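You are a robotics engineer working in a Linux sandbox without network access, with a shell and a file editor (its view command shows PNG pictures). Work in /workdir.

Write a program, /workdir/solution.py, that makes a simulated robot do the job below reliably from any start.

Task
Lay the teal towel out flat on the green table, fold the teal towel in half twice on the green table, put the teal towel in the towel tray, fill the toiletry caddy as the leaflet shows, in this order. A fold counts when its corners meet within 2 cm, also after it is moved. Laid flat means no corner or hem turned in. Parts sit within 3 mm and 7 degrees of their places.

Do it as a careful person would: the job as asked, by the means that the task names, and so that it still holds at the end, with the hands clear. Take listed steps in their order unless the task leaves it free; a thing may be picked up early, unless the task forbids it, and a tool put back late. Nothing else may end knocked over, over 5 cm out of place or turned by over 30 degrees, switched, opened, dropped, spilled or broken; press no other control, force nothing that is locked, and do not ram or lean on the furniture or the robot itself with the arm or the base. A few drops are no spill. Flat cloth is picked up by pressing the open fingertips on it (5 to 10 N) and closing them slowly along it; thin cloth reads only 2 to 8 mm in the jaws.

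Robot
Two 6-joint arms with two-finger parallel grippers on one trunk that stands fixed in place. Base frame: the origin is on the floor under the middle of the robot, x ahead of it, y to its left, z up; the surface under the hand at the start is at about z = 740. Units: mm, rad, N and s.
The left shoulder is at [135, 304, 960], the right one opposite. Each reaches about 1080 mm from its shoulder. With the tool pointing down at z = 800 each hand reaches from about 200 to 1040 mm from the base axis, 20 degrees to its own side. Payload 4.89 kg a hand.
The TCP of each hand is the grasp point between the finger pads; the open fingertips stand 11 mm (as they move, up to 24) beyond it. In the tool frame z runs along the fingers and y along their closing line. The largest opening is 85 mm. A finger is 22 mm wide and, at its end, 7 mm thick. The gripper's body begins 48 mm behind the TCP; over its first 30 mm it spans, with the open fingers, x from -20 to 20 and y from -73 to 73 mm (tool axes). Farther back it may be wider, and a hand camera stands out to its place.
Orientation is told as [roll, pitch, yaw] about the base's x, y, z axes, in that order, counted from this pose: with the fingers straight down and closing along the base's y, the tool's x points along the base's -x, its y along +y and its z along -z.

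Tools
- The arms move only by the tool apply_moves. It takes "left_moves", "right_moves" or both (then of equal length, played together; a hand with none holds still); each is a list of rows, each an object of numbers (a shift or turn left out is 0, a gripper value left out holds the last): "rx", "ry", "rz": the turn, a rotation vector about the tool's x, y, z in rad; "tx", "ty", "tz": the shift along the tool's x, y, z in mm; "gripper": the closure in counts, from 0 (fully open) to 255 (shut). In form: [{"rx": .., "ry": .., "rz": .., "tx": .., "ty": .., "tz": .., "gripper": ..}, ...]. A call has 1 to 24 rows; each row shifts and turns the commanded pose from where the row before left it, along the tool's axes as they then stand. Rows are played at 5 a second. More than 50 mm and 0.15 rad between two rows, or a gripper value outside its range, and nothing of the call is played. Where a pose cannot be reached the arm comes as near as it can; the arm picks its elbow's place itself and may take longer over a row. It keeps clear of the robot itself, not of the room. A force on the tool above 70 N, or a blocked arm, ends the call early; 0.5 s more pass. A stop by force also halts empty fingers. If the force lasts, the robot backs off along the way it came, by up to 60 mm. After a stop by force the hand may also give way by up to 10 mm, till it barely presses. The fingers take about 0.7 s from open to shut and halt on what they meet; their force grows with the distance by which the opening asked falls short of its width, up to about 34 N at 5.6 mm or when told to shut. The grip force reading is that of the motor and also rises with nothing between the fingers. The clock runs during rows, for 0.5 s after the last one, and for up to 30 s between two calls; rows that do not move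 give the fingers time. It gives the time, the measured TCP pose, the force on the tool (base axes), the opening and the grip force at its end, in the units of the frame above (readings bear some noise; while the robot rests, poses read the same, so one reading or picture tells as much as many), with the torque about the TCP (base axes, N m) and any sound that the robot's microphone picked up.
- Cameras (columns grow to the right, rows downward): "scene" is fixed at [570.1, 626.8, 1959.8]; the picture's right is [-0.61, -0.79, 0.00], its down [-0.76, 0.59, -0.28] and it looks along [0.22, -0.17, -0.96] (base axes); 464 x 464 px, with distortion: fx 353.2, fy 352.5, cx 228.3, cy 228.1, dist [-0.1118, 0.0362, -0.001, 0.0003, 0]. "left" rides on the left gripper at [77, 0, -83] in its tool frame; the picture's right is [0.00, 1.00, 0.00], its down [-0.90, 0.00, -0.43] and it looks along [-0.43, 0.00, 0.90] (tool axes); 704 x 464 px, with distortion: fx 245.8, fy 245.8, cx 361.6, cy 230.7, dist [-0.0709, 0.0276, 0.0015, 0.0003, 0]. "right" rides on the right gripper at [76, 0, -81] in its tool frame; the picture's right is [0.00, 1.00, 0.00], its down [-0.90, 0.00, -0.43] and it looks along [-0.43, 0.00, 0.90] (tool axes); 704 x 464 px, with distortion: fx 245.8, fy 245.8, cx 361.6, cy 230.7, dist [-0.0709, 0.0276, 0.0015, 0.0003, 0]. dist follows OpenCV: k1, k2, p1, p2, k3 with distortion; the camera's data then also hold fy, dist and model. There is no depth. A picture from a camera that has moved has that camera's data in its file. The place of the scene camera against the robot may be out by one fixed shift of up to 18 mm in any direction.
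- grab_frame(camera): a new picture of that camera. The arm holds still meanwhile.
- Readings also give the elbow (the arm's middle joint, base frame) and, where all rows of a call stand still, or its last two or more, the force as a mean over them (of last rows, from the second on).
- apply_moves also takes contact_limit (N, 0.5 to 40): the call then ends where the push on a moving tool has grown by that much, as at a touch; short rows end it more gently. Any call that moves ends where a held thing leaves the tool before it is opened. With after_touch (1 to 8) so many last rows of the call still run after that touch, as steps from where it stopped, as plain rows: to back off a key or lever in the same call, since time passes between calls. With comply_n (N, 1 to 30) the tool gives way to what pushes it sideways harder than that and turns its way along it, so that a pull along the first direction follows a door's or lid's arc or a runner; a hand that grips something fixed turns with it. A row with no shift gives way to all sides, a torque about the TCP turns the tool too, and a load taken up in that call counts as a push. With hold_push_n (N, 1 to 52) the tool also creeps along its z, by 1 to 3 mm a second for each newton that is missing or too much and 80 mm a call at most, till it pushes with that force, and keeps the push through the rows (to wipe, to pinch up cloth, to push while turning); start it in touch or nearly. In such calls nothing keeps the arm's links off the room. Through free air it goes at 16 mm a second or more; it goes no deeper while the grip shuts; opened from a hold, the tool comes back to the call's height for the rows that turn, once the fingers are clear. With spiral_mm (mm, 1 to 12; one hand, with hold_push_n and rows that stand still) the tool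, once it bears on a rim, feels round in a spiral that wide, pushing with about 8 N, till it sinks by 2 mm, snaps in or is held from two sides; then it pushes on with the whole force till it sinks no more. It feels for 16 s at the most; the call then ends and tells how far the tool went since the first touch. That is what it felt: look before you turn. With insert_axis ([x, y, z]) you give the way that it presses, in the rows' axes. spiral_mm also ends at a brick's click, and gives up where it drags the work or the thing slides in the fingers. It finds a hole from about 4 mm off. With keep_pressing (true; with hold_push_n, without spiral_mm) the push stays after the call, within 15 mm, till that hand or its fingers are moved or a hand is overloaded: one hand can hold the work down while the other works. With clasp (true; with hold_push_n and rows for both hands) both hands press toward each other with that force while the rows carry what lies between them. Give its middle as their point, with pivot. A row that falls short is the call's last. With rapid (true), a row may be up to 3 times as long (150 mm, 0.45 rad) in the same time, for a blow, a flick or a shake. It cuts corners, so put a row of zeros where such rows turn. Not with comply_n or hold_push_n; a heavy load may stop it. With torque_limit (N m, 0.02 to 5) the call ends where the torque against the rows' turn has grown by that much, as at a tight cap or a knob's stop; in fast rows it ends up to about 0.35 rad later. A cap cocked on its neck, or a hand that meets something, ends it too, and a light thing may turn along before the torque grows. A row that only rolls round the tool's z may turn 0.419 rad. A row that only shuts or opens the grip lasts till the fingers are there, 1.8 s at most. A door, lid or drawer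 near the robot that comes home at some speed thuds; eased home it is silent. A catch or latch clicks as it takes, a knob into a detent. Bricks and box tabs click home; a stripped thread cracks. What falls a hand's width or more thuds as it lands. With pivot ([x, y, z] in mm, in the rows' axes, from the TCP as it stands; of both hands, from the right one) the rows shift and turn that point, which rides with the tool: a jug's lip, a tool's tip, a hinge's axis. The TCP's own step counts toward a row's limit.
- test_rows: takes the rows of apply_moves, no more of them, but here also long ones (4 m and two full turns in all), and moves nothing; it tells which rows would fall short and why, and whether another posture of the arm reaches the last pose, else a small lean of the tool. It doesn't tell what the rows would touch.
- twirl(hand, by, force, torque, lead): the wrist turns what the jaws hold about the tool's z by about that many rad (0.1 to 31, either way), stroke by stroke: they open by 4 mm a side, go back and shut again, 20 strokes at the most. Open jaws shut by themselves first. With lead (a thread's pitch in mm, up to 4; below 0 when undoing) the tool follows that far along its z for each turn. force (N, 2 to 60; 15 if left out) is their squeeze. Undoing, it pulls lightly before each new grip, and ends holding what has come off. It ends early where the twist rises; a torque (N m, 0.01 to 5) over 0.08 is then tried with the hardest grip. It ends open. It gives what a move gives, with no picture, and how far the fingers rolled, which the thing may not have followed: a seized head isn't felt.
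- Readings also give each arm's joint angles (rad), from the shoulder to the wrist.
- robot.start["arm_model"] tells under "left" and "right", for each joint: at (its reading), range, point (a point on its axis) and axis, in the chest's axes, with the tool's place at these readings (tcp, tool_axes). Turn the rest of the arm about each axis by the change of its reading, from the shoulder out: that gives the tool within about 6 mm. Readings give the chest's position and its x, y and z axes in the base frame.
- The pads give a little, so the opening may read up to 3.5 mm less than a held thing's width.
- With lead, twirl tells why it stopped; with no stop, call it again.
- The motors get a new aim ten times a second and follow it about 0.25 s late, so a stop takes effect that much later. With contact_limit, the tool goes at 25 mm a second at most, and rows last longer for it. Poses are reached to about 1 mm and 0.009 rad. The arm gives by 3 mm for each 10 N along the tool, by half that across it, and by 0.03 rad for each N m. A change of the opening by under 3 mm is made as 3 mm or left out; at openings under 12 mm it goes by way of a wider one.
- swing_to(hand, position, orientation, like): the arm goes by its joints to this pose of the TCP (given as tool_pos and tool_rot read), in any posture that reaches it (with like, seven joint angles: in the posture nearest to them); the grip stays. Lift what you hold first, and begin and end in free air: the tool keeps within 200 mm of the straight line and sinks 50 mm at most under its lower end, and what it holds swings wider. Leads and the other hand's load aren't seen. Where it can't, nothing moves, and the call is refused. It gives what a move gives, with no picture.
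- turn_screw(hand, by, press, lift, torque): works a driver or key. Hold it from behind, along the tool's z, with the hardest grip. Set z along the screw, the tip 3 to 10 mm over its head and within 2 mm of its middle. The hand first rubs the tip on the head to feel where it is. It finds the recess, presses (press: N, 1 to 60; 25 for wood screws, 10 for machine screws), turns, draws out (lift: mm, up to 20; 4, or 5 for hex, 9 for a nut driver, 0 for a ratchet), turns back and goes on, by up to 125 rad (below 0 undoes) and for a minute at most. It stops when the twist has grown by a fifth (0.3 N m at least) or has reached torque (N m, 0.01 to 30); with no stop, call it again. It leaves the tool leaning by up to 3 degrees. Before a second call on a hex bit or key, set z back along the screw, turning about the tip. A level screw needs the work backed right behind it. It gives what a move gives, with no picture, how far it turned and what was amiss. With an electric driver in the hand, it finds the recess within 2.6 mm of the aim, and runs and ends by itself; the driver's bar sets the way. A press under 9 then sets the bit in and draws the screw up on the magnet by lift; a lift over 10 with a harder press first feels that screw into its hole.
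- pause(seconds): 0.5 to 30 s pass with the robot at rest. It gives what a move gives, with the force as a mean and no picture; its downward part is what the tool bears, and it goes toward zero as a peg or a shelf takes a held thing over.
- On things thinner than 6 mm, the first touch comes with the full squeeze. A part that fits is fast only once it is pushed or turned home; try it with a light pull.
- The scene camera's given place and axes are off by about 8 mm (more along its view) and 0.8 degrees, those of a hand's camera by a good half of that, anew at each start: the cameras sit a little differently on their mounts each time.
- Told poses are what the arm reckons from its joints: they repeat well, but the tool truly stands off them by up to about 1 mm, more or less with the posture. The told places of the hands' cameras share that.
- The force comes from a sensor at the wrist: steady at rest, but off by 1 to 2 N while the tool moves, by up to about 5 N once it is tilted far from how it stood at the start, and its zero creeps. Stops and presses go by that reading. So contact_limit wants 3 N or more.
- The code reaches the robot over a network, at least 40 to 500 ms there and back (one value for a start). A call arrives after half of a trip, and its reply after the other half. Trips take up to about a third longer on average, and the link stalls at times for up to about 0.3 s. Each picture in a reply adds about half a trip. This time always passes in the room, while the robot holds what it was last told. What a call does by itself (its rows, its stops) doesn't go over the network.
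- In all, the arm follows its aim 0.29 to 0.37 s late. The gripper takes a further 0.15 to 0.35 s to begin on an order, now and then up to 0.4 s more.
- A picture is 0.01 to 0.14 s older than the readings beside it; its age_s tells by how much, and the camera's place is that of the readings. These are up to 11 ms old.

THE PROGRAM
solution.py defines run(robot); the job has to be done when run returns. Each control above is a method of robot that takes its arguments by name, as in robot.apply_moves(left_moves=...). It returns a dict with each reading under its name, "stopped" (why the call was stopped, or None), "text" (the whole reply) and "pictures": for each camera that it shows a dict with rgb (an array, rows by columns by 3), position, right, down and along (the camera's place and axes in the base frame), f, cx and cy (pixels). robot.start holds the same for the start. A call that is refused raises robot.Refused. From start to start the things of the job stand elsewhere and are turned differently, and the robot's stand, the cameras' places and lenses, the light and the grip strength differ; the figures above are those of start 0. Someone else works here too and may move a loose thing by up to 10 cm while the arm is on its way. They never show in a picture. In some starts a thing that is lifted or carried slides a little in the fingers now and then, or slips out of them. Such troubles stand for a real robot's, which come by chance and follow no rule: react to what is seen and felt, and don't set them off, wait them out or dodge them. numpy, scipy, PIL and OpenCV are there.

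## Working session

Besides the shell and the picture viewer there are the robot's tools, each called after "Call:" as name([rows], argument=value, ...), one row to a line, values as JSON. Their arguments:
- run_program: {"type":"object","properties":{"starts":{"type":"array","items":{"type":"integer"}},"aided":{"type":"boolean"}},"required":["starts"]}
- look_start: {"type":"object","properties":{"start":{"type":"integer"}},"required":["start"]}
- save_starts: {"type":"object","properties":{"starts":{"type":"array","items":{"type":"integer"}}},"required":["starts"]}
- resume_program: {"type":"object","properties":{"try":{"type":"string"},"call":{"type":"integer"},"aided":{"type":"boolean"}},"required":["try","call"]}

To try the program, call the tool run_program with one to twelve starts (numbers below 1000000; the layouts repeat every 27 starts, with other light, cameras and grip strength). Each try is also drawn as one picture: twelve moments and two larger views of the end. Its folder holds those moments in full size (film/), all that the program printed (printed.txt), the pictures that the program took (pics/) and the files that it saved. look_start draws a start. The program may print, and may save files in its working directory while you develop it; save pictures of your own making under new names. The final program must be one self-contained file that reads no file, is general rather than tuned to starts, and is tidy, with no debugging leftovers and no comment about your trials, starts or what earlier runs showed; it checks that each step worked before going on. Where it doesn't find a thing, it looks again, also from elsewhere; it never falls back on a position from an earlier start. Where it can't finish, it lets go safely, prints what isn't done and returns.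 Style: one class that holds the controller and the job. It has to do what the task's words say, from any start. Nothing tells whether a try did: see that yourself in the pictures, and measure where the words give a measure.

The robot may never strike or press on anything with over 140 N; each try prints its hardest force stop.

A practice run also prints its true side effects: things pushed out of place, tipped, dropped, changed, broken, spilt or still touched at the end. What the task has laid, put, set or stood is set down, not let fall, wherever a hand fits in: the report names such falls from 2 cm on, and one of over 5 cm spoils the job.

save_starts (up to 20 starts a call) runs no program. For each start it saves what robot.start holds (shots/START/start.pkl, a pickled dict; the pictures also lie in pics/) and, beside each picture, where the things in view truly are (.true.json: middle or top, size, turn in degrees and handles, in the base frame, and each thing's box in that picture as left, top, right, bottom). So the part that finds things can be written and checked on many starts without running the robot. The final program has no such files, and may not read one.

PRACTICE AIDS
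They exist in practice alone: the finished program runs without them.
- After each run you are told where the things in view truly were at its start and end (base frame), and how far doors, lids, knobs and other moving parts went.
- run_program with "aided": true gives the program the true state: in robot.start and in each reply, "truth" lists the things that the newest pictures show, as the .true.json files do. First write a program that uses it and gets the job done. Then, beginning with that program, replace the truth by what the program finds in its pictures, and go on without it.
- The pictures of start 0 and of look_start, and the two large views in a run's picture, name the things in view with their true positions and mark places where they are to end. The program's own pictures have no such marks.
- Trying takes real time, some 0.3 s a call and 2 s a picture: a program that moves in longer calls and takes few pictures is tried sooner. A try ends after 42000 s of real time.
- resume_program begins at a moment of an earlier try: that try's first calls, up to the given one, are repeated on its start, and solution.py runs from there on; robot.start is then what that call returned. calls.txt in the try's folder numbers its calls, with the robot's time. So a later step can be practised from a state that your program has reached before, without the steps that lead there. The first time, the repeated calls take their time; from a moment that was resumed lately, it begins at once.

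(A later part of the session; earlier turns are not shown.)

Call:
run_program(starts=[1,2,12,13,22,5], aided=true)

```text
start 1: the program ran to its end; ended at 641 s after 218 calls; force stops 0; side effects: none; picture: runs/027_start1/film.png
truly, at the start (base frame, mm): teal towel middle [851.0, 278.0, 765.0], its own corners [[964.0, 280.0, 743.0], [827.0, 225.0, 742.0], [810.0, 155.0, 750.0], [864.0, 405.0, 777.0]], 26% lying open; green table top [993.0, 138.0, 740.0], turned -135.0 degrees; towel tray inside top [1042.0, 469.0, 746.0], turned -111.0 degrees; toiletry caddy middle [656.0, -51.0, 759.0], turned -134.0 degrees; shampoo bottle middle [670.0, 107.0, 787.0], turned -135.0 degrees; conditioner bottle middle [558.0, -5.0, 787.0], turned -135.0 degrees; shower gel bottle middle [600.0, 67.0, 787.0], turned 122.0 degrees; body lotion bottle middle [506.0, 14.0, 787.0], turned 58.0 degrees; soap dish middle [620.0, 156.0, 759.0], turned -135.0 degrees; lavender soap middle [571.0, 206.0, 758.0], turned -135.0 degrees; cotton bud pot middle [554.0, 105.0, 774.0], turned 158.0 degrees; pot lid middle [515.0, 150.0, 757.0], turned -135.0 degrees; lip balm tin middle [453.0, 126.0, 760.0], turned 142.0 degrees; toiletries board middle [615.0, 50.0, 744.0], turned -135.0 degrees
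truly, at the end (base frame, mm): teal towel middle [835.0, 216.0, 743.0], its own corners [[789.0, 464.0, 743.0], [1080.0, 175.0, 753.0], [891.0, -29.0, 748.0], [585.0, 248.0, 747.0]], 98% lying open; green table top [993.0, 138.0, 740.0], turned -135.0 degrees; towel tray inside top [1042.0, 469.0, 746.0], turned -111.0 degrees; toiletry caddy middle [656.0, -51.0, 759.0], turned -135.0 degrees; shampoo bottle middle [670.0, 107.0, 787.0], turned -135.0 degrees; conditioner bottle middle [558.0, -5.0, 787.0], turned -135.0 degrees; shower gel bottle middle [600.0, 67.0, 787.0], turned 122.0 degrees; body lotion bottle middle [506.0, 14.0, 787.0], turned 58.0 degrees; soap dish middle [620.0, 156.0, 759.0], turned -135.0 degrees; lavender soap middle [583.0, 192.0, 758.0], turned -140.0 degrees; cotton bud pot middle [554.0, 105.0, 774.0], turned 158.0 degrees; pot lid middle [515.0, 150.0, 757.0], turned -135.0 degrees; caddy leaflet middle [1140.0, -88.0, 873.0], turned -136.0 degrees; toiletries board middle [615.0, 50.0, 744.0], turned -135.0 degrees; towel tray middle [1042.0, 469.0, 754.0], turned -111.0 degrees
FAILED the towel does not lie folded in its tray

start 2: the program ran to its end; ended at 398 s after 174 calls; force stops 0; side effects: none; picture: runs/027_start2/film.png
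truly, at the start (base frame, mm): teal towel middle [887.0, 243.0, 764.0], its own corners [[1000.0, 244.0, 743.0], [863.0, 190.0, 742.0], [845.0, 120.0, 749.0], [907.0, 394.0, 746.0]], 26% lying open; green table top [1029.0, 103.0, 740.0], turned -135.0 degrees; towel tray inside top [1074.0, 487.0, 746.0], turned -141.0 degrees; toiletry caddy middle [668.0, -135.0, 759.0], turned 63.0 degrees; shampoo bottle middle [705.0, 72.0, 787.0], turned -135.0 degrees; conditioner bottle middle [749.0, 25.0, 787.0], turned -22.0 degrees; shower gel bottle middle [649.0, 16.0, 787.0], turned -135.0 degrees; body lotion bottle middle [561.0, 10.0, 787.0], turned 180.0 degrees; soap dish middle [655.0, 121.0, 759.0], turned -135.0 degrees; lavender soap middle [606.0, 171.0, 758.0], turned -135.0 degrees; cotton bud pot middle [600.0, 65.0, 774.0], turned -135.0 degrees; pot lid middle [537.0, 123.0, 757.0], turned -161.0 degrees; lip balm tin middle [470.0, 59.0, 760.0], turned 90.0 degrees; toiletries board middle [651.0, 14.0, 744.0], turned -135.0 degrees
truly, at the end (base frame, mm): teal towel middle [1029.0, 508.0, 761.0], its own corners [[923.0, 523.0, 771.0], [917.0, 529.0, 761.0], [904.0, 509.0, 773.0], [904.0, 523.0, 749.0]], 25% lying open; green table top [1029.0, 103.0, 740.0], turned -135.0 degrees; towel tray inside top [1074.0, 487.0, 746.0], turned -141.0 degrees; toiletry caddy middle [668.0, -135.0, 759.0], turned 63.0 degrees; shampoo bottle middle [705.0, 72.0, 787.0], turned -135.0 degrees; conditioner bottle middle [749.0, 25.0, 787.0], turned -22.0 degrees; shower gel bottle middle [649.0, 16.0, 787.0], turned -135.0 degrees; body lotion bottle middle [561.0, 10.0, 787.0], turned 180.0 degrees; soap dish middle [655.0, 121.0, 759.0], turned -135.0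 degrees; lavender soap middle [606.0, 171.0, 758.0], turned -135.0 degrees; cotton bud pot middle [600.0, 65.0, 774.0], turned -135.0 degrees; pot lid middle [537.0, 123.0, 757.0], turned -161.0 degrees; lip balm tin middle [470.0, 59.0, 760.0], turned 90.0 degrees; toiletries board middle [651.0, 14.0, 744.0], turned -135.0 degrees; towel tray middle [1074.0, 487.0, 754.0], turned -141.0 degrees
RESULT flat t249
RESULT fold1 True box(208,303) t292 top-bottom [[4.0, 10.0], [-1.0, 2.0]]
RESULT fold2 True box(159,212) t339 max 22 (8,16,1) (2,22,13) (-8,20,20)
RESULT fold2 False box(161,202) t393 max 24 (13,5,12) (13,13,22) (-10,10,24)
RESULT fold2 False box(163,204) t397 max 24 (13,5,12) (13,13,22) (-10,10,24)
FAILED the towel does not lie folded in its tray

start 12: the program ran to its end; ended at 419 s after 166 calls; force stops 0; side effects: none; picture: runs/027_start12/film.png
truly, at the start (base frame, mm): teal towel middle [851.0, 278.0, 764.0], its own corners [[964.0, 280.0, 743.0], [827.0, 225.0, 742.0], [810.0, 155.0, 749.0], [872.0, 429.0, 746.0]], 26% lying open; green table top [993.0, 138.0, 740.0], turned -135.0 degrees; towel tray inside top [1104.0, 468.0, 746.0], turned -163.0 degrees; toiletry caddy middle [726.0, 9.0, 759.0], turned 47.0 degrees; shampoo bottle middle [670.0, 107.0, 787.0], turned -135.0 degrees; conditioner bottle middle [578.0, -52.0, 787.0], turned -100.0 degrees; shower gel bottle middle [614.0, 51.0, 787.0], turned -135.0 degrees; body lotion bottle middle [507.0, 21.0, 787.0], turned 30.0 degrees; soap dish middle [620.0, 156.0, 759.0], turned -135.0 degrees; lavender soap middle [571.0, 206.0, 758.0], turned -135.0 degrees; cotton bud pot middle [564.0, 100.0, 774.0], turned -135.0 degrees; pot lid middle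 [515.0, 150.0, 757.0], turned -135.0 degrees; lip balm tin middle [463.0, 105.0, 760.0], turned 67.0 degrees; toiletries board middle [615.0, 49.0, 744.0], turned -135.0 degrees
truly, at the end (base frame, mm): teal towel middle [1085.0, 497.0, 762.0], its own corners [[989.0, 555.0, 759.0], [984.0, 534.0, 759.0], [999.0, 567.0, 749.0], [969.0, 553.0, 750.0]], 25% lying open; green table top [993.0, 138.0, 740.0], turned -135.0 degrees; towel tray inside top [1104.0, 468.0, 746.0], turned -163.0 degrees; toiletry caddy middle [726.0, 9.0, 759.0], turned 47.0 degrees; shampoo bottle middle [670.0, 107.0, 787.0], turned -135.0 degrees; conditioner bottle middle [578.0, -52.0, 787.0], turned -100.0 degrees; shower gel bottle middle [614.0, 51.0, 787.0], turned -135.0 degrees; body lotion bottle middle [507.0, 21.0, 787.0], turned 30.0 degrees; soap dish middle [620.0, 156.0, 759.0], turned -135.0 degrees; lavender soap middle [571.0, 206.0, 758.0], turned -135.0 degrees; cotton bud pot middle [564.0, 100.0, 774.0], turned -135.0 degrees; pot lid middle [515.0, 150.0, 757.0], turned -135.0 degrees; lip balm tin middle [463.0, 105.0, 760.0], turned 67.0 degrees; towel tray middle [1104.0, 468.0, 754.0], turned -163.0 degrees; toiletries board middle [615.0, 49.0, 744.0], turned -135.0 degrees
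RESULT flat t224
RESULT fold1 True box(208,301) t276 top-bottom [[6.0, 8.0], [-5.0, 18.0]]
RESULT fold2 True box(159,219) t326 max 30 (0,-30,2) (-4,-7,13) (-18,-21,19)
RESULT fold2 False box(161,210) t386 max 35 (-29,-13,1) (-34,8,11) (-13,-1,11)
RESULT fold2 False box(164,211) t391 max 35 (-29,-13,1) (-34,8,11) (-13,-1,11)
FAILED the towel does not lie folded in its tray

start 13: the program ran to its end; ended at 556 s after 193 calls; force stops 0; side effects: none; picture: runs/027_start13/film.png
truly, at the start (base frame, mm): teal towel middle [816.0, 455.0, 764.0], its own corners [[929.0, 456.0, 743.0], [792.0, 402.0, 742.0], [774.0, 332.0, 749.0], [836.0, 606.0, 746.0]], 26% lying open; green table top [958.0, 315.0, 740.0], turned -135.0 degrees; towel tray inside top [1056.0, 699.0, 746.0], turned -130.0 degrees; toiletry caddy middle [656.0, 150.0, 759.0], turned -135.0 degrees; shampoo bottle middle [634.0, 284.0, 787.0], turned -135.0 degrees; conditioner bottle middle [426.0, 168.0, 755.0], turned -54.0 degrees; shower gel bottle middle [578.0, 228.0, 787.0], turned -135.0 degrees; body lotion bottle middle [543.0, 182.0, 787.0], turned 100.0 degrees; soap dish middle [585.0, 333.0, 759.0], turned -135.0 degrees; lavender soap middle [535.0, 383.0, 758.0], turned -135.0 degrees; cotton bud pot middle [529.0, 277.0, 774.0], turned -135.0 degrees; pot lid middle [474.0, 338.0, 757.0], turned -75.0 degrees; lip balm tin middle [431.0, 257.0, 760.0], turned 171.0 degrees; toiletries board middle [580.0, 226.0, 744.0], turned -135.0 degrees
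truly, at the end (base frame, mm): teal towel middle [876.0, 439.0, 751.0], its own corners [[784.0, 220.0, 745.0], [770.0, 530.0, 745.0], [1013.0, 655.0, 761.0], [709.0, 427.0, 743.0]], 51% lying open; green table top [958.0, 315.0, 740.0], turned -135.0 degrees; towel tray inside top [1056.0, 699.0, 746.0], turned -130.0 degrees; toiletry caddy middle [656.0, 150.0, 759.0], turned -135.0 degrees; shampoo bottle middle [634.0, 284.0, 787.0], turned -135.0 degrees; conditioner bottle middle [426.0, 168.0, 755.0], turned -54.0 degrees; shower gel bottle middle [578.0, 228.0, 787.0], turned -135.0 degrees; body lotion bottle middle [543.0, 182.0, 787.0], turned 100.0 degrees; soap dish middle [578.0, 334.0, 759.0], turned -134.0 degrees; lavender soap middle [535.0, 383.0, 758.0], turned -135.0 degrees; cotton bud pot middle [529.0, 277.0, 774.0], turned -135.0 degrees; pot lid middle [474.0, 338.0, 757.0], turned -75.0 degrees; lip balm tin middle [431.0, 257.0, 760.0], turned 171.0 degrees; toiletries board middle [580.0, 226.0, 744.0], turned -135.0 degrees; caddy leaflet middle [1084.0, 135.0, 873.0], turned -136.0 degrees; towel tray middle [1056.0, 699.0, 754.0], turned -130.0 degrees
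FAILED the towel does not lie folded in its tray

start 22: the program ran to its end; ended at 390 s after 163 calls; force stops 0; side effects: none; picture: runs/027_start22/film.png
truly, at the start (base frame, mm): teal towel middle [816.0, 455.0, 764.0], its own corners [[929.0, 456.0, 743.0], [792.0, 402.0, 742.0], [774.0, 332.0, 749.0], [836.0, 606.0, 746.0]], 26% lying open; green table top [958.0, 315.0, 740.0], turned -135.0 degrees; towel tray inside top [1060.0, 661.0, 746.0], turned -118.0 degrees; toiletry caddy middle [714.0, 178.0, 759.0], turned 64.0 degrees; shampoo bottle middle [634.0, 284.0, 787.0], turned -135.0 degrees; conditioner bottle middle [543.0, 116.0, 787.0], turned -21.0 degrees; shower gel bottle middle [578.0, 228.0, 787.0], turned -135.0 degrees; body lotion bottle middle [491.0, 226.0, 787.0], turned -167.0 degrees; soap dish middle [585.0, 333.0, 759.0], turned -135.0 degrees; lavender soap middle [525.0, 383.0, 758.0], turned 160.0 degrees; cotton bud pot middle [529.0, 277.0, 774.0], turned -135.0 degrees; pot lid middle [479.0, 327.0, 757.0], turned -135.0 degrees; lip balm tin middle [454.0, 272.0, 760.0], turned -59.0 degrees; toiletries board middle [580.0, 226.0, 744.0], turned -135.0 degrees
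truly, at the end (base frame, mm): teal towel middle [634.0, 446.0, 758.0], its own corners [[651.0, 575.0, 743.0], [527.0, 369.0, 780.0], [658.0, 493.0, 743.0], [701.0, 584.0, 750.0]], 30% lying open; green table top [958.0, 315.0, 740.0], turned -135.0 degrees; towel tray inside top [1060.0, 661.0, 746.0], turned -118.0 degrees; toiletry caddy middle [692.0, 146.0, 759.0], turned 65.0 degrees; shampoo bottle middle [634.0, 283.0, 787.0], turned -135.0 degrees; shower gel bottle middle [578.0, 228.0, 787.0], turned -135.0 degrees; soap dish middle [579.0, 322.0, 759.0], turned -126.0 degrees; lavender soap middle [525.0, 382.0, 758.0], turned 160.0 degrees; cotton bud pot middle [529.0, 277.0, 774.0], turned -135.0 degrees; pot lid middle [479.0, 327.0, 757.0], turned -135.0 degrees; lip balm tin middle [454.0, 271.0, 760.0], turned -59.0 degrees; toiletries board middle [580.0, 226.0, 744.0], turned -135.0 degrees; towel tray middle [1060.0, 661.0, 754.0], turned -118.0 degrees
RESULT flat t168
RESULT fold1 True box(210,306) t216 top-bottom [[11.0, 10.0], [6.0, 9.0]]
RESULT fold1 True box(212,308) t256 top-bottom [[2.0, 8.0], [2.0, 6.0]]
RESULT fold1 True box(211,307) t289 top-bottom [[0.0, 8.0], [-1.0, 6.0]]
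RESULT fold1 True box(212,307) t327 top-bottom [[-1.0, 10.0], [-4.0, 6.0]]
RESULT fold1 True box(212,305) t356 top-bottom [[-1.0, 10.0], [-4.0, 6.0]]
FAILED the towel does not lie folded in its tray

start 5: the program ran to its end; ended at 603 s after 234 calls; force stops 0; side effects: none; picture: runs/027_start5/film.png
truly, at the start (base frame, mm): teal towel middle [887.0, 242.0, 764.0], its own corners [[1000.0, 244.0, 743.0], [863.0, 189.0, 742.0], [845.0, 120.0, 749.0], [907.0, 394.0, 746.0]], 26% lying open; green table top [1029.0, 103.0, 740.0], turned -135.0 degrees; towel tray inside top [1095.0, 444.0, 746.0], turned -165.0 degrees; toiletry caddy middle [727.0, -62.0, 759.0], turned -135.0 degrees; shampoo bottle middle [658.0, 7.0, 787.0], turned -121.0 degrees; conditioner bottle middle [612.0, -31.0, 787.0], turned -45.0 degrees; shower gel bottle middle [531.0, -77.0, 755.0], turned 135.0 degrees; body lotion bottle middle [544.0, 9.0, 787.0], turned -135.0 degrees; soap dish middle [655.0, 121.0, 759.0], turned -135.0 degrees; lavender soap middle [591.0, 157.0, 758.0], turned -45.0 degrees; cotton bud pot middle [594.0, 41.0, 774.0], turned -24.0 degrees; pot lid middle [533.0, 129.0, 757.0], turned -48.0 degrees; lip balm tin middle [484.0, 61.0, 760.0], turned -81.0 degrees; toiletries board middle [651.0, 14.0, 744.0], turned -135.0 degrees
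truly, at the end (base frame, mm): teal towel middle [803.0, 271.0, 746.0], its own corners [[624.0, 243.0, 746.0], [629.0, 244.0, 755.0], [846.0, 444.0, 749.0], [841.0, 446.0, 743.0]], 52% lying open; green table top [1029.0, 103.0, 740.0], turned -135.0 degrees; towel tray inside top [1095.0, 444.0, 746.0], turned -165.0 degrees; toiletry caddy middle [727.0, -62.0, 759.0], turned -135.0 degrees; shampoo bottle middle [658.0, 7.0, 787.0], turned -121.0 degrees; conditioner bottle middle [612.0, -31.0, 787.0], turned -45.0 degrees; shower gel bottle middle [531.0, -77.0, 755.0], turned 135.0 degrees; body lotion bottle middle [544.0, 9.0, 787.0], turned -135.0 degrees; soap dish middle [655.0, 121.0, 759.0], turned -135.0 degrees; lavender soap middle [591.0, 157.0, 758.0], turned -45.0 degrees; cotton bud pot middle [594.0, 41.0, 774.0], turned -23.0 degrees; pot lid middle [533.0, 129.0, 757.0], turned -48.0 degrees; lip balm tin middle [484.0, 61.0, 760.0], turned -81.0 degrees; toiletries board middle [651.0, 14.0, 744.0], turned -135.0 degrees; towel tray middle [1095.0, 444.0, 754.0], turned -165.0 degrees
RESULT flat t562
FAILED the towel does not lie folded in its tray
```

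```bash
cd /workdir; for k in 2 12; do echo == $k; grep -v "caddy\|force on the tool" runs/027_start$k/log.txt 2>/dev/null | cut -c1-140 | tail -n +3 | head -90; done
```

```text
== 2
#29 t49 SEE (78,301,3) (-57,242,2) (-119,279,9) (119,130,6) open 0.26 top 68
      area 0.256 box (208,212) room 70 (47,89)f17 (-99,155)f19 (-121,285)f29 (-44,282)f26 (72,303)f18 (91,267)f23 (93,270)f23 (121,131)f4 (5
#33 t62 pinch l(108,140,3) o4.1
#33 t62   flatspot [-197.   28.    0.]
#35 t69  carry l(-60,200,638) | (16,177,399) (-77,202,151) (-100,211,244) (-59,200,637) open 0.11 top 649
#42 t84 tail None (-75,209,208) o3.2 | (23,208,398) (-74,193,151) (-105,208,244) (-59,200,637) open 0.11 top 649
#43 t90  carry r(-247,125,379) l(150,-19,381) | (-34,66,219) (-277,106,330) (-147,89,149) (150,-20,380) open 0.2 top 417
#44 t94  carry r(-163,359,55) l(235,214,54) | (6,173,3) (-189,326,15) (-137,143,6) (235,213,53) open 0.43 top 92
#46 t98  letgo (-8,177,3) (-219,379,5) (-154,149,6) (216,287,17) open 0.57 top 42
#51 t107 SEE (-8,177,3) (-219,379,5) (-154,149,6) (216,287,17) open 0.57 top 42
      area 0.594 box (301,408) room -1 (-156,148)f5 (-195,343)f89 (-216,386)f8 (-158,455)f10 (230,314)f16
#55 t123 pinch l(-140,174,4) o6.4
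#55 t123   flatspot [-197.   28.    0.]
#56 t129  carry l(-64,204,637) | (-34,242,165) (-115,213,391) (-83,183,628) (-118,212,270) open 0.1 top 648
#62 t141 tail None (-15,251,189) o3.2 | (-11,250,166) (-109,232,389) (-82,183,627) (-115,237,271) open 0.11 top 647
#63 t146  carry r(-247,126,380) l(170,-28,381) | (-254,127,359) (2,31,194) (143,-38,386) (-112,98,163) open 0.16 top 416
#64 t151  carry r(-162,360,55) l(255,207,54) | (-169,358,33) (36,116,3) (228,193,51) (-94,133,7) open 0.5 top 90
#66 t154  letgo (-169,358,33) (35,120,3) (268,251,12) (-98,127,7) open 0.54 top 91
#70 t160 NEAR (-127,155) (-168,357,33) (35,120,3) (268,251,12) (-98,127,7) open 0.55 top 91
      found [-98.2 127. ] f4
#74 t176 pinch l(-94,146,4) o5.6
#76 t183  carry l(85,142,455) OFF(4,0,-5) r(-141,140,460) | (-155,139,442) (-165,58,152) (57,182,67) (103,140,454) open 0.13 top 490
#76 t183   flatspot [-197.   28.    0.]
#77 t186  carry r(-142,-60,425) l(82,-60,426) | (-156,-57,407) (-181,-99,108) (64,-3,36) (100,-63,423) open 0.16 top 454
#79 t194  carry r(-191,215,105) l(83,215,105) | (-197,211,91) (-252,-6,-55) (30,-18,-119) (101,212,102) open 0.59 top 131
#80 t194   drape {'lead': -45.0, 'width': 271.9}
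#81 t197  carry r(-190,369,13) l(82,414,13) | (-194,357,7) (-218,58,3) (77,33,3) (99,412,13) open 0.86 top 39
#83 t200  letgo (-174,347,9) (-218,58,3) (77,31,3) (96,444,11) open 0.91 top 30
#88 t207 SEE (-170,348,8) (-218,58,3) (77,31,3) (95,444,11) open 0.92 top 31
      area 0.946 box (298,418) room 3 (77,32)f4 (-216,57)f8 (-199,407)f7 (95,448)f3
#90 t211 NEAR (77,32) (-170,348,8) (-218,58,3) (77,31,3) (95,444,11) open 0.92 top 31
      found [76.3 32.7] f4
#94 t226 pinch r(-198,67,3) o6.0 l(63,44,3) o5.2
#95 t229  carry r(-200,76,276) l(61,53,276) | (-200,289,3) (-215,79,273) (75,52,278) (86,253,10) open 0.51 top 292
#95 t229   flatspot [-197.   28.    0.]
#96 t231  carry r(-179,-60,425) l(81,-59,425) | (-200,2,33) (-193,-56,419) (95,-59,427) (92,-27,33) open 0.11 top 443
#97 t236  carry r(-178,215,105) l(81,215,105) | (-212,2,-139) (-192,214,102) (95,214,106) (85,2,-143) open 0.54 top 121
#98 t236   drape {'lead': -19.6, 'width': 260.8}
#99 t239  carry r(-179,395,13) l(81,414,12) | (-185,13,4) (-192,391,10) (86,428,14) (112,31,3) open 0.94 top 28
#101 t242  letgo (-185,13,4) (-203,427,12) (86,441,3) (112,31,3) open 1.0 top 12
#106 t249 SEE (-185,13,4) (-203,427,12) (86,441,3) (112,31,3) open 1.0 top 12
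      area 1.023 box (301,423) room 15 (-186,13)f6 (-205,433)f4 (86,444)f4 (112,32)f4
RESULT flat t249
#106 t249   foldspot [-137.    36.     3.4]
#108 t253 NEAR (112,32) (-185,13,4) (-203,427,12) (86,441,3) (112,31,3) open 1.0 top 12
      found [110.4  32.7] f3
#112 t264 pinch r(-170,25,4) o4.1 l(95,42,4) o4.1
#113 t266  carry r(-170,35,275) l(97,51,275) | (-181,36,272) (-195,226,12) (97,243,3) (114,51,274) open 0.49 top 286
#114 t269  carry r(-118,-68,426) l(147,-53,426) | (-127,-67,419) (-139,-57,43) (153,-33,36) (163,-53,425) open 0.08 top 440
#115 t274  carry r(-130,207,105) l(130,224,105) | (-141,206,102) (-124,0,-138) (170,-12,-122) (148,224,105) open 0.57 top 117
#116 t274   drape {'lead': -1.3, 'width': 265.6}
#117 t277  carry r(-136,250,165) l(129,267,165) | (-147,248,161) (-136,36,3) (159,57,5) (145,267,166) open 0.59 top 177
#118 t277 NEAR (157,54) (-147,248,161) (-136,36,3) (159,57,5) (145,267,166) open 0.59 top 177
      found [157.9  56.6] f5
#119 t281  carry r(-122,80,24) l(143,90,24) | (-133,80,21) (-136,36,3) (159,57,5) (160,89,23) open 0.51 top 36
#121 t284  letgo (-132,46,11) (-136,36,3) (159,57,4) (159,59,10) open 0.51 top 19
#126 t292 SEE (-132,46,11) (-136,36,3) (159,57,4) (159,59,10) open 0.51 top 19
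      area 0.508 box (208,303) room 28 (-139,40)f11 (-155,244)f8 (147,262)f6 (159,59)f6
#126 t292 fold1 True box(208,303) t292 (-132,46,11) (-136,36,3) (159,57,4) (159,59,10) open 0.51 top 19
RESULT fold1 True box(208,303) t292 top-bottom [[4.0, 10.0], [-1.0, 2.0]]
#128 t296 NEAR (-139,40) (-132,46,11) (-136,36,3) (159,57,4) (159,59,10) open 0.51 top 19
      found [-135.5   38.1] f5
#132 t311 pinch r(-138,213,4) o7.1 l(-127,59,5) o7.6
#133 t313  carry r(-111,213,65) l(-111,58,66) | (-110,46,79) (-112,41,75) (149,58,4) (149,60,10) open 0.44 top 82
#134 t319  carry r(-106,-35,294) l(46,-34,295) | (57,-35,308) (64,-36,303) (66,-54,9) (67,-19,18) open 0.07 top 313
#135 t324  carry r(-108,255,116) l(45,255,115) | (56,255,128) (64,253,123) (56,20,6) (64,35,7) open 0.4 top 134
#136 t324 NEAR (63,33) (56,255,128) (64,253,123) (57,19,6) (64,35,7) open 0.4 top 134
      found [53.1 22.9] f3
#137 t328  carry r(-115,68,36) l(36,65,37) | (47,64,50) (55,63,45) (57,19,6) (64,35,7) open 0.27 top 53
#139 t331  letgo (48,40,24) (58,42,17) (56,20,4) (65,36,5) open 0.28 top 35
#144 t339 SEE (48,40,24) (58,42,17) (56,20,4) (65,36,5) open 0.28 top 35
      area 0.262 box (159,212) room 75 (56,24)f11 (-135,34)f15 (-147,49)f17 (-143,182)f4 (63,178)f11 (59,33)f24
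#144 t339 fold2 True box(159,212) t339 (48,40,24) (58,42,17) (56,20,4) (65,36,5) open 0.28 top 35
RESULT fold2 True box(159,212) t339 max 22 (8,16,1) (2,22,13) (-8,20,20)
#148 t343 tray [291.5 181.4] 5.6 (array([302.6, 182.4]), 6.124749927370999)
#157 t357 NEAR (56,-42) (49,-25,21) (59,-24,12) (57,-37,-16) (64,-25,-11) open 0.27 top 34
      found [ 55.2 -34.5] f8
#161 t371  carry l(-56,43,245) | (-23,34,262) (-14,36,259) (-43,41,244) (-35,52,231) open 0.13 top 264
#162 t376  carry l(318,195,235) | (303,163,250) (305,153,246) (313,183,234) (320,171,219) open 0.12 top 253
#164 t384  carry l(233,85,46) | (229,53,68) (232,44,67) (231,72,49) (236,59,35) open 0.24 top 68
#170 t393 SEE (222,50,31) (222,42,21) (198,46,33) (208,37,9) open 0.25 top 45
      area 0.238 box (161,202) room -16 (202,42)f7 (201,192)f20 (238,216)f22 (239,238)f5 (281,236)f19 (363,213)f23 (358,42)f9
#170 t393 fold2 False box(161,202) t393 (222,50,31) (222,42,21) (198,46,33) (208,37,9) open 0.25 top 45
RESULT fold2 False box(161,202) t393 max 24 (13,5,12) (13,13,22) (-10,10,24)
#174 t397 SEE (222,50,31) (222,42,21) (198,46,33) (208,37,9) open 0.25 top 45
      area 0.244 box (163,204) room -16 (205,39)f8 (205,190)f12 (245,240)f13 (359,244)f9 (358,43)f7
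#174 t397 fold2 False box(163,204) t397 (222,50,31) (222,42,21) (198,46,33) (208,37,9) open 0.25 top 45
RESULT fold2 False box(163,204) t397 max 24 (13,5,12) (13,13,22) (-10,10,24)
FAILED the towel does not lie folded in its tray
== 12
#29 t56 SEE (98,301,3) (-37,243,2) (-99,281,9) (139,131,6) open 0.26 top 68
      area 0.253 box (208,212) room 69 (-16,162)f14 (-79,156)f21 (-103,287)f30 (-19,287)f25 (92,301)f20 (93,308)f20 (114,259)f24 (114,266)f1
#33 t75 pinch l(127,142,4) o6.4
#33 t75   flatspot [-146.   28.    0.]
#35 t84  carry l(-12,202,636) | (57,165,390) (-36,206,141) (-57,231,242) (-10,201,634) open 0.11 top 648
#42 t101 tail None (-5,205,161) o2.8 | (70,191,389) (-12,205,136) (-62,232,242) (-10,201,634) open 0.11 top 647
#43 t107  carry r(-196,125,380) l(242,-33,380) | (67,44,198) (-214,124,360) (-76,64,160) (243,-35,378) open 0.21 top 410
#44 t112  carry r(-112,361,56) l(328,199,55) | (105,148,7) (-130,357,37) (-57,119,3) (329,198,53) open 0.49 top 87
#46 t115  letgo (93,151,7) (-130,357,37) (-74,124,3) (298,252,9) open 0.52 top 88
#50 t122 NEAR (-76,155) (93,151,7) (-130,357,37) (-74,124,3) (298,252,9) open 0.52 top 88
      found [-72.6 124.7] f3
#54 t140 pinch l(-66,143,4) o6.0
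#56 t147  carry l(130,142,458) r(-91,140,459) | (-38,59,155) (-110,142,446) (140,146,450) (86,140,65) open 0.12 top 492
#56 t147   flatspot [-146.   28.    0.]
#57 t150  carry r(-89,-60,426) l(132,-60,424) | (-42,-125,116) (-107,-55,412) (141,-56,414) (75,-62,36) open 0.16 top 458
#59 t158  carry r(-134,217,105) l(134,215,105) | (-221,-25,-36) (-151,216,96) (143,220,95) (61,-26,-119) open 0.59 top 137
#60 t158   drape {'lead': -45.0, 'width': 264.4}
#61 t162  carry r(-132,370,14) l(133,413,12) | (-186,73,7) (-146,366,6) (142,423,7) (110,34,6) open 0.84 top 46
#63 t167  letgo (-185,74,7) (-107,353,8) (145,441,9) (110,34,5) open 0.92 top 29
#68 t176 SEE (-185,74,7) (-107,353,8) (145,441,9) (110,34,5) open 0.92 top 29
      area 0.947 box (300,419) room 4 (-188,74)f5 (-144,412)f8 (145,447)f7 (109,32)f5
#70 t180 NEAR (109,32) (-185,74,7) (-107,353,8) (145,441,9) (110,34,5) open 0.92 top 29
      found [109.   33.9] f5
#74 t197 pinch r(-170,82,3) o6.4 l(95,45,5) o4.0
#75 t199  carry r(-169,91,276) l(95,53,276) | (-176,92,281) (-95,188,10) (156,249,7) (112,50,275) open 0.5 top 285
#75 t199   flatspot [-149.   28.    0.]
#76 t202  carry r(-139,-61,425) l(130,-60,425) | (-146,-59,427) (-120,-30,13) (165,-6,41) (147,-62,423) open 0.11 top 434
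#77 t207  carry r(-135,215,106) l(130,216,104) | (-142,215,110) (-117,6,-160) (177,-1,-134) (147,214,103) open 0.57 top 114
#78 t207   drape {'lead': 13.4, 'width': 267.8}
#79 t211  carry r(-138,427,12) l(129,412,12) | (-144,425,16) (-136,23,4) (162,30,3) (146,411,13) open 0.96 top 22
#81 t214  letgo (-144,440,8) (-136,23,4) (162,30,3) (147,440,11) open 0.99 top 14
#86 t224 SEE (-144,440,8) (-136,23,4) (162,30,3) (147,440,11) open 0.99 top 14
      area 1.013 box (299,422) room 7 (-138,22)f4 (-144,442)f7 (144,443)f4 (160,28)f4
RESULT flat t224
#86 t224   foldspot [-128.   36.    0.]
#88 t228 NEAR (160,28) (-144,440,8) (-136,23,4) (162,30,3) (147,440,11) open 0.99 top 14
      found [160.4  29.7] f3
#92 t245 pinch r(-122,33,3) o6.0 l(144,39,4) o3.2
#93 t248  carry r(-121,43,275) l(144,48,275) | (-129,251,5) (-133,44,285) (157,47,269) (164,248,9) open 0.5 top 288
#94 t250  carry r(-115,-60,425) l(151,-60,426) | (-119,-64,23) (-129,-57,432) (163,-61,420) (175,-35,38) open 0.07 top 443
#95 t255  carry r(-113,214,105) l(152,214,104) | (-112,-11,-154) (-125,213,115) (165,215,97) (184,3,-136) open 0.55 top 118
#96 t255   drape {'lead': 8.0, 'width': 265.4}
#97 t259  carry r(-114,259,165) l(152,250,165) | (-122,40,3) (-126,258,176) (165,252,159) (177,49,4) open 0.59 top 178
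#98 t259 NEAR (167,36) (-122,40,3) (-126,258,176) (165,253,159) (177,49,4) open 0.59 top 178
      found [173.9  47.4] f3
#99 t264  carry r(-104,85,24) l(161,81,24) | (-122,40,3) (-115,85,35) (172,79,13) (177,49,4) open 0.51 top 38
#101 t267  letgo (-122,40,3) (-116,49,10) (173,66,9) (177,48,3) open 0.51 top 22
#106 t276 SEE (-122,40,3) (-116,49,10) (173,66,9) (177,48,3) open 0.51 top 22
      area 0.503 box (208,301) room 27 (-120,42)f7 (-129,249)f8 (174,256)f6 (177,50)f4
#106 t276 fold1 True box(208,301) t276 (-122,40,3) (-116,49,10) (173,66,9) (177,48,3) open 0.51 top 22
RESULT fold1 True box(208,301) t276 top-bottom [[6.0, 8.0], [-5.0, 18.0]]
#108 t281 NEAR (-120,42) (-122,40,3) (-116,49,10) (173,66,9) (177,48,3) open 0.51 top 22
      found [-120.6   40.4] f3
#112 t298 pinch r(-114,215,5) o6.4 l(-107,60,6) o7.2
#113 t300  carry r(-86,215,65) l(-87,61,67) | (-87,45,68) (-87,54,86) (163,63,9) (167,46,3) open 0.45 top 87
#114 t305  carry r(-106,-35,295) l(46,-35,295) | (67,-34,294) (53,-35,314) (49,-41,19) (58,-64,-2) open 0.07 top 318
#115 t310  carry r(-107,254,115) l(46,254,113) | (68,255,112) (53,254,133) (57,43,3) (56,13,5) open 0.4 top 137
#116 t310 NEAR (63,33) (68,255,112) (53,254,133) (57,43,3) (56,13,5) open 0.4 top 137
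      found [52.6 17.8] f5
#117 t315  carry r(-119,50,36) l(34,58,37) | (54,61,36) (40,58,56) (58,46,3) (58,16,5) open 0.26 top 58
#119 t319  letgo (54,39,16) (40,25,22) (58,46,3) (58,16,5) open 0.28 top 35
#124 t326 SEE (54,39,16) (40,25,22) (58,46,3) (58,16,5) open 0.28 top 35
      area 0.266 box (159,219) room 45 (-157,38)f12 (-153,167)f6 (56,21)f4
#124 t326 fold2 True box(159,219) t326 (54,39,16) (40,25,22) (58,46,3) (58,16,5) open 0.28 top 35
RESULT fold2 True box(159,219) t326 max 30 (0,-30,2) (-4,-7,13) (-18,-21,19)
#128 t332 tray [329.1 267.6] 27.6 (array([330.2, 267.2]), 28.000000000000057)
#137 t348 NEAR (56,-42) (55,-23,13) (40,-37,15) (59,-14,0) (59,-36,-16) open 0.26 top 30
      found [ 57.5 -30.6] f10
#141 t363  carry l(-55,42,245) | (-22,34,259) (-35,18,259) (-17,39,245) (-39,40,246) open 0.13 top 259
#142 t368  carry l(349,291,237) | (346,257,249) (330,266,248) (351,255,232) (349,275,237) open 0.12 top 249
#144 t375  carry l(311,156,46) | (316,126,66) (299,131,65) (317,124,44) (314,141,50) open 0.25 top 66
#150 t386 SEE (317,117,20) (297,127,20) (331,118,9) (302,105,10) open 0.25 top 46
      area 0.228 box (161,210) room -51 (295,109)f5 (258,198)f20 (242,309)f7 (373,342)f26 (397,289)f4 (414,164)f19
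#150 t386 fold2 False box(161,210) t386 (317,117,20) (297,127,20) (331,118,9) (302,105,10) open 0.25 top 46
RESULT fold2 False box(161,210) t386 max 35 (-29,-13,1) (-34,8,11) (-13,-1,11)
#154 t391 SEE (317,117,20) (297,127,20) (331,118,9) (302,105,10) open 0.25 top 46
      area 0.244 box (164,211) room -30 (299,108)f5 (258,208)f20 (243,311)f7 (366,357)f13 (377,339)f28 (392,324)f25
#154 t391 fold2 False box(164,211) t391 (317,117,20) (297,127,20) (331,118,9) (302,105,10) open 0.25 top 46
RESULT fold2 False box(164,211) t391 max 35 (-29,-13,1) (-34,8,11) (-13,-1,11)
#158 t397 SEE (317,117,20) (297,127,20) (331,118,9) (302,105,10) open 0.25 top 46
      area 0.265 box (168,226) room -12 (312,106)f8 (271,210)f27 (252,310)f15 (385,356)f11
#162 t411 pinch l(353,235,26) o0.0
the fingers did not catch the towel
FAILED the towel does not lie folded in its tray
```

```bash
cd /workdir && for k in 22 1; do echo == $k; grep -v "caddy\|force on the tool\|flatspot" runs/027_start$k/log.txt 2>/dev/null | cut -c1-140 | tail -n +3 | head -95; done
```

```text
== 22
#30 t55 SEE (89,300,3) (-46,242,2) (-108,279,9) (129,128,6) open 0.26 top 68
      area 0.259 box (208,213) room 46 (-40,174)f16 (-89,153)f20 (-109,285)f27 (-29,285)f23 (84,298)f28 (85,305)f22 (111,237)f27 (102,283)f3
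#34 t73 pinch l(117,141,3) o6.0
#36 t80  carry l(-112,204,635) OFF(2,-4,-5) | (-68,138,398) (-118,208,144) (-144,235,256) (-108,205,635) open 0.11 top 650
#43 t96 tail None (-103,195,161) o2.9 | (-21,179,397) (-105,196,141) (-166,235,256) (-108,205,635) open 0.12 top 650
#45 t103  carry r(-209,126,379) l(230,-35,382) | (63,42,208) (-220,128,361) (-88,53,161) (234,-36,381) open 0.21 top 411
#46 t108  carry r(-124,362,55) l(312,199,54) | (99,144,5) (-137,362,38) (-72,120,3) (315,200,55) open 0.51 top 87
#48 t111  letgo (89,148,5) (-137,362,38) (-85,123,3) (296,242,9) open 0.54 top 87
#52 t118 NEAR (-88,155) (89,148,5) (-137,362,38) (-85,123,3) (296,242,9) open 0.54 top 87
      found [-84.  122.7] f4
#56 t134 pinch l(-78,141,4) o5.5
#58 t141  carry l(123,141,454) r(-104,142,460) | (-122,44,164) (-112,147,439) (135,139,452) (75,134,69) open 0.11 top 487
#59 t144  carry r(-121,-48,425) l(105,-75,425) | (-143,-84,117) (-124,-42,403) (117,-78,421) (60,-43,38) open 0.13 top 451
#61 t151  carry r(-124,229,104) l(137,199,104) | (-237,-20,-17) (-141,235,91) (150,195,101) (39,-16,-127) open 0.6 top 134
#62 t151   drape {'lead': -45.0, 'width': 262.3}
#63 t155  carry r(-101,417,15) l(165,430,12) | (-180,126,6) (-114,413,3) (178,428,11) (109,50,3) open 0.84 top 45
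#65 t159  letgo (-180,126,6) (-95,519,4) (182,455,9) (109,50,3) open 0.96 top 10
#70 t168 SEE (-180,126,6) (-95,519,4) (182,455,9) (109,50,3) open 0.96 top 10
      area 0.979 box (300,420) room 29 (-183,125)f4 (-97,522)f9 (184,457)f6 (107,49)f5
RESULT flat t168
#70 t168   foldspot [-179.   108.1   -6.9]
#72 t172 NEAR (107,49) (-180,126,6) (-95,519,4) (182,455,9) (109,50,3) open 0.96 top 10
      found [106.   49.2] f5
#76 t188 pinch r(-162,131,5) o6.5 l(95,65,4) o5.5
#77 t190  carry r(-163,140,275) l(94,72,276) | (-171,143,286) (-101,350,4) (173,260,8) (111,66,275) open 0.52 top 288
#78 t193  carry r(-185,-43,425) l(80,-76,425) | (-196,-37,433) (-166,25,28) (115,-45,39) (97,-80,425) open 0.14 top 438
#79 t198  carry r(-152,231,105) l(112,199,105) | (-159,232,117) (-178,1,-139) (118,-1,-144) (129,196,105) open 0.55 top 117
#80 t198   drape {'lead': 18.7, 'width': 266.6}
#81 t201  carry r(-139,339,165) l(124,288,166) | (-147,340,176) (-166,110,5) (129,82,3) (141,285,165) open 0.6 top 178
#82 t201 NEAR (114,73) (-147,340,176) (-166,110,5) (129,82,3) (141,285,165) open 0.6 top 178
      found [128.4  81.6] f5
#83 t206  carry r(-146,146,24) l(120,116,24) | (-153,148,36) (-166,112,4) (129,82,3) (137,112,24) open 0.52 top 37
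#85 t209  letgo (-155,121,20) (-166,112,4) (129,82,3) (136,91,8) open 0.52 top 20
#90 t216 SEE (-155,121,20) (-166,112,4) (129,82,3) (136,91,8) open 0.52 top 20
      area 0.510 box (210,306) room 19 (-165,112)f4 (-149,319)f8 (154,286)f6 (134,84)f11
#90 t216 fold1 True box(210,306) t216 (-155,121,20) (-166,112,4) (129,82,3) (136,91,8) open 0.52 top 20
RESULT fold1 True box(210,306) t216 top-bottom [[11.0, 10.0], [6.0, 9.0]]
#92 t221 NEAR (-165,112) (-155,121,20) (-166,112,4) (129,82,3) (136,91,8) open 0.52 top 20
      found [-166.9  110.5] f5
#96 t236 pinch r(-130,282,6) o0.0 l(-150,129,5) o6.5
the fingers did not catch the towel
#105 t256 SEE (-168,117,15) (-170,109,8) (121,88,3) (123,94,9) open 0.52 top 17
      area 0.521 box (212,308) room 4 (-174,107)f9 (-169,315)f7 (136,293)f4 (123,88)f6
#105 t256 fold1 True box(212,308) t256 (-168,117,15) (-170,109,8) (121,88,3) (123,94,9) open 0.52 top 17
RESULT fold1 True box(212,308) t256 top-bottom [[2.0, 8.0], [2.0, 6.0]]
#107 t260 NEAR (-174,107) (-168,117,15) (-170,109,8) (121,88,3) (123,94,9) open 0.52 top 17
      found [-168.   107.4] f8
#111 t271 pinch r(-153,279,17) o0.0 l(-160,125,7) o6.7
the fingers did not catch the towel
#120 t289 SEE (-180,119,15) (-180,110,8) (109,81,3) (108,88,9) open 0.51 top 16
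      area 0.518 box (211,307) room 16 (-188,108)f8 (-171,315)f6 (134,288)f7 (109,82)f5
#120 t289 fold1 True box(211,307) t289 (-180,119,15) (-180,110,8) (109,81,3) (108,88,9) open 0.51 top 16
RESULT fold1 True box(211,307) t289 top-bottom [[0.0, 8.0], [-1.0, 6.0]]
#122 t293 NEAR (-188,108) (-180,119,15) (-180,110,8) (109,81,3) (108,88,9) open 0.51 top 16
      found [-179.6  107.9] f7
#126 t308 pinch r(-155,278,6) o0.0 l(-173,124,5) o7.7
the fingers did not catch the towel
#135 t327 SEE (-198,114,16) (-196,104,7) (97,88,3) (93,93,9) open 0.51 top 17
      area 0.523 box (212,307) room 6 (-205,101)f10 (-195,309)f6 (109,295)f5 (97,88)f4
#135 t327 fold1 True box(212,307) t327 (-198,114,16) (-196,104,7) (97,88,3) (93,93,9) open 0.51 top 17
RESULT fold1 True box(212,307) t327 top-bottom [[-1.0, 10.0], [-4.0, 6.0]]
#137 t331 NEAR (-205,101) (-198,114,16) (-196,104,7) (97,88,3) (93,93,9) open 0.51 top 17
      found [-196.1  101.7] f6
#141 t339 pinch r(-184,272,27) o0.0 l(-189,117,20) o0.0
the fingers did not catch the towel
#150 t356 SEE (-198,114,15) (-196,104,7) (97,88,3) (93,93,9) open 0.51 top 17
      area 0.517 box (212,305) room 13 (-198,103)f7 (-188,311)f6 (113,295)f5 (99,89)f6
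#150 t356 fold1 True box(212,305) t356 (-198,114,15) (-196,104,7) (97,88,3) (93,93,9) open 0.51 top 17
RESULT fold1 True box(212,305) t356 top-bottom [[-1.0, 10.0], [-4.0, 6.0]]
#152 t360 NEAR (-198,103) (-198,114,15) (-196,104,7) (97,88,3) (93,93,9) open 0.51 top 17
      found [-196.2  101.6] f6
    #156 stopped in row 5 (left hand): the held thing left the tool; the comman | stopped in row 5 (left hand): the held thing left the tool
#156 t370 pinch r(-175,274,4) o14.4 l(-182,120,5) o18.0
#157 t372  carry r(-147,274,68) l(-147,121,70) | (-153,115,79) (-200,124,4) (93,91,3) (89,97,9) open 0.47 top 82
#158 t377  carry r(-156,-34,295) l(-2,-33,295) | (7,-40,304) (-212,28,71) (-77,22,3) (-1,-44,21) open 0.14 top 306
#159 t382  carry r(-154,255,115) l(-2,254,115) | (6,249,124) (-261,81,34) (-78,81,3) (14,44,9) open 0.45 top 125
#160 t382 NEAR (15,33) (6,249,124) (-261,81,34) (-78,81,3) (14,44,9) open 0.45 top 125
      found [15.  45.3] f5
#161 t386  carry r(-161,52,36) l(-10,83,36) | (-2,78,44) (-259,67,37) (-78,81,3) (18,49,9) open 0.29 top 52
#163 t390  letgo (-24,20,3) (-257,79,40) (-77,83,3) (18,49,10) open 0.3 top 55
FAILED the towel does not lie folded in its tray
== 1
#29 t63 SEE (103,301,3) (-33,244,2) (-95,282,10) (120,142,37) open 0.26 top 68
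      area 0.251 box (208,212) room 4 (-11,160)f10 (-75,155)f20 (-90,279)f33 (-19,284)f27 (99,297)f27 (119,254)f18 (117,264)f19 (56,99)f15
#33 t81 pinch l(10,160,4) o8.2
#34 t87  carry l(-38,200,636) | (30,172,333) (-13,283,320) (-50,173,436) (-52,189,462) open 0.13 top 650
the towel's lowest corner was not caught
#61 t160  letgo (-13,123,3) (55,209,6) (-92,317,3) (-74,267,3) open 0.28 top 58
#65 t166 SEE (-13,123,3) (55,209,6) (-92,317,3) (-74,267,3) open 0.28 top 58
      area 0.269 box (152,306) room 70 (-19,99)f12 (-35,421)f30 (-39,416)f30 (14,389)f17 (57,146)f12
#70 t191 pinch l(-8,362,8) o6.2
#71 t196  carry l(-52,203,637) | (-51,126,376) (-9,180,350) (-12,306,471) (-96,256,498) open 0.15 top 662
#77 t211 tail None (-6,180,369) o2.3 | (-51,127,376) (30,201,357) (-11,307,471) (-77,245,490) open 0.15 top 662
#78 t216  carry r(-236,126,380) l(12,35,379) | (-60,10,136) (-242,155,362) (-17,98,194) (-151,79,390) open 0.18 top 410
    #79 stopped in row 11 (right hand): the held thing left the tool; the comm | stopped in row 11 (right hand): the held thing left the too
#79 t220  carry r(-205,212,192) OFF(-141,64,137) l(44,121,193) OFF(-143,66,138) | (110,25,3) (17,95,3) (82,164,3) (-27,148,59) open 0.16 top
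the towel slipped from the fingers
#88 t250  letgo (-111,203,3) (-38,262,3) (24,268,17) (-14,385,3) open 0.26 top 63
#92 t256 SEE (-111,203,3) (-38,262,3) (24,268,17) (-14,385,3) open 0.26 top 63
      area 0.260 box (171,248) room 52 (-131,195)f13 (-123,346)f107 (-112,337)f24 (-114,380)f22 (-32,419)f10 (12,201)f14 (-58,180)f24
#97 t276 pinch l(-51,381,9) o7.0
#99 t283  carry l(-49,197,635) | (-78,117,402) (-72,199,362) (-31,207,413) (-39,242,517) open 0.13 top 655
#105 t297 tail None (-59,197,381) o2.7 | (-77,117,402) (-66,199,361) (-32,207,412) (-39,242,517) open 0.13 top 655
#106 t302  carry r(-236,125,380) l(-4,42,379) | (-183,63,228) (-251,128,364) (-95,81,180) (-131,88,316) open 0.15 top 421
#107 t307  carry r(-151,362,56) l(80,276,55) | (-139,178,3) (-167,360,40) (-69,156,3) (-43,323,3) open 0.27 top 97
#109 t311  letgo (-140,179,3) (-176,432,12) (-70,157,3) (-44,320,3) open 0.38 top 36
#114 t322 SEE (-140,179,3) (-176,432,12) (-70,157,3) (-44,320,3) open 0.38 top 36
      area 0.380 box (242,312) room 30 (-65,145)f10 (-140,178)f5 (-175,439)f17 (117,313)f12
#118 t337 pinch l(-106,193,5) o3.9
#119 t343  carry l(-47,204,637) | (-63,192,612) (-53,175,273) (-24,160,187) (-81,182,422) open 0.1 top 655
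#125 t360 tail None (11,177,200) o3.9 | (-63,192,612) (-48,187,272) (-2,181,186) (-79,182,421) open 0.1 top 654
#126 t366  carry r(-232,124,379) l(172,-23,379) | (142,-20,377) (-124,86,238) (-250,126,372) (46,44,204) open 0.19 top 429
#127 t371  carry r(-145,359,56) l(259,211,55) | (230,211,52) (-64,226,7) (-162,357,49) (98,136,10) open 0.3 top 105
#129 t375  letgo (213,192,61) (-89,219,7) (-163,357,49) (80,148,10) open 0.36 top 109
#133 t383 NEAR (-112,155) (213,192,61) (-89,219,7) (-163,357,49) (80,148,10) open 0.36 top 109
      found [-88.6 219.7] f5
#137 t401 pinch l(-83,239,3) o5.9
#139 t409  carry l(11,142,456) r(-126,140,459) | (-22,93,71) (29,140,457) (-143,142,459) (11,134,170) open 0.07 top 509
#140 t412  carry r(-39,-60,425) l(96,-60,425) | (56,-36,38) (115,-61,425) (-55,-54,420) (95,-8,145) open 0.09 top 475
#142 t421  carry r(-113,217,107) l(96,216,104) | (18,-40,-107) (115,214,105) (-130,217,112) (5,4,-34) open 0.34 top 155
#143 t421   drape {'lead': -38.9, 'width': 205.0}
#144 t426  carry r(-108,393,13) l(98,431,13) | (88,52,3) (116,429,17) (-125,390,18) (34,124,3) open 0.46 top 61
#146 t430  letgo (88,52,3) (113,458,13) (-79,516,3) (34,124,3) open 0.53 top 33
#151 t439 SEE (88,52,3) (113,458,13) (-79,516,3) (34,124,3) open 0.53 top 33
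      area 0.525 box (215,470) room 31 (20,53)f9 (-42,102)f8 (-86,523)f20 (110,462)f5 (88,52)f5
#156 t464 pinch l(84,433,7) o6.6
#158 t472  carry l(-47,199,636) | (-8,262,269) (-21,224,631) (20,237,392) (-89,140,162) open 0.15 top 647
#164 t485 tail None (-74,135,187) o2.7 | (-1,252,267) (-20,225,630) (28,229,393) (-65,129,164) open 0.14 top 646
#165 t491  carry r(-235,124,380) l(182,-29,380) | (-104,67,152) (214,-19,361) (26,37,185) (-235,124,354) open 0.19 top 406
#166 t496  carry r(-152,362,56) l(269,206,55) | (-91,117,3) (298,224,38) (53,106,3) (-152,358,31) open 0.49 top 82
#168 t500  letgo (-101,120,3) (276,233,26) (43,110,3) (-153,359,31) open 0.52 top 82
#172 t508 NEAR (-115,155) (-101,120,3) (276,233,26) (43,110,3) (-153,359,31) open 0.52 top 82
      found [-100.7  119.1] f4
#176 t526 pinch l(-95,138,3) o5.9
#178 t534  carry l(95,141,455) r(-131,142,460) | (105,142,453) (55,113,64) (-49,37,159) (-144,137,439) open 0.14 top 484
#179 t536  carry r(-130,-59,425) l(94,-60,426) | (104,-61,423) (56,-64,35) (-87,-144,112) (-144,-63,403) open 0.14 top 448
#181 t545  carry r(-174,216,105) l(95,216,105) | (105,215,102) (30,-18,-140) (-250,3,-60) (-180,203,91) open 0.57 top 125
#182 t545   drape {'lead': -45.0, 'width': 264.0}
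#183 t549  carry r(-171,387,15) l(95,431,13) | (106,432,13) (81,30,3) (-203,77,24) (-174,372,8) open 0.87 top 35
#185 t553  letgo (111,445,7) (81,30,3) (-203,77,23) (-172,477,3) open 0.96 top 23
#190 t562 SEE (111,445,7) (81,30,3) (-203,77,23) (-172,477,3) open 0.96 top 23
      area 0.989 box (298,421) room -9 (-215,72)f6 (-175,477)f6 (110,447)f6 (80,30)f3
#192 t566 NEAR (80,30) (111,445,7) (81,30,3) (-203,77,23) (-172,477,3) open 0.96 top 23
      found [78.9 30.5] f3
#196 t582 pinch r(-198,79,28) o0.0 l(67,44,4) o5.5
the fingers did not catch the towel
#205 t600 SEE (122,429,7) (79,25,3) (-199,75,25) (-166,476,3) open 0.96 top 25
      area 0.988 box (296,424) room -9 (-211,69)f5 (-171,477)f9 (121,432)f6 (77,26)f4
#207 t604 NEAR (77,26) (122,429,7) (79,25,3) (-199,75,25) (-166,476,3) open 0.96 top 25
      found [74.2 25.1] f4
#211 t621 pinch r(-193,77,12) o2.3 l(63,39,3) o5.9
#212 t624  carry r(-194,87,276) l(63,47,277) | (122,246,7) (80,43,276) (-194,87,283) (-161,306,3) open 0.54 top 289
#213 t627  carry r(-165,-60,425) l(94,-59,425) | (125,-22,40) (112,-61,425) (-166,-59,432) (-163,-13,25) open 0.13 top 437
#214 t632  carry r(-164,215,105) l(95,216,106) | (125,-10,-135) (112,215,106) (-164,215,112) (-170,0,-146) open 0.54 top 118
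#215 t632   drape {'lead': 7.8, 'width': 258.4}
#216 t636  carry r(-165,440,13) l(95,432,12) | (108,48,3) (112,429,15) (-165,439,20) (-189,56,7) open 0.93 top 26
#218 t640  letgo (108,48,3) (111,458,13) (-167,469,8) (-189,57,7) open 0.98 top 19
FAILED the towel does not lie folded in its tray
```

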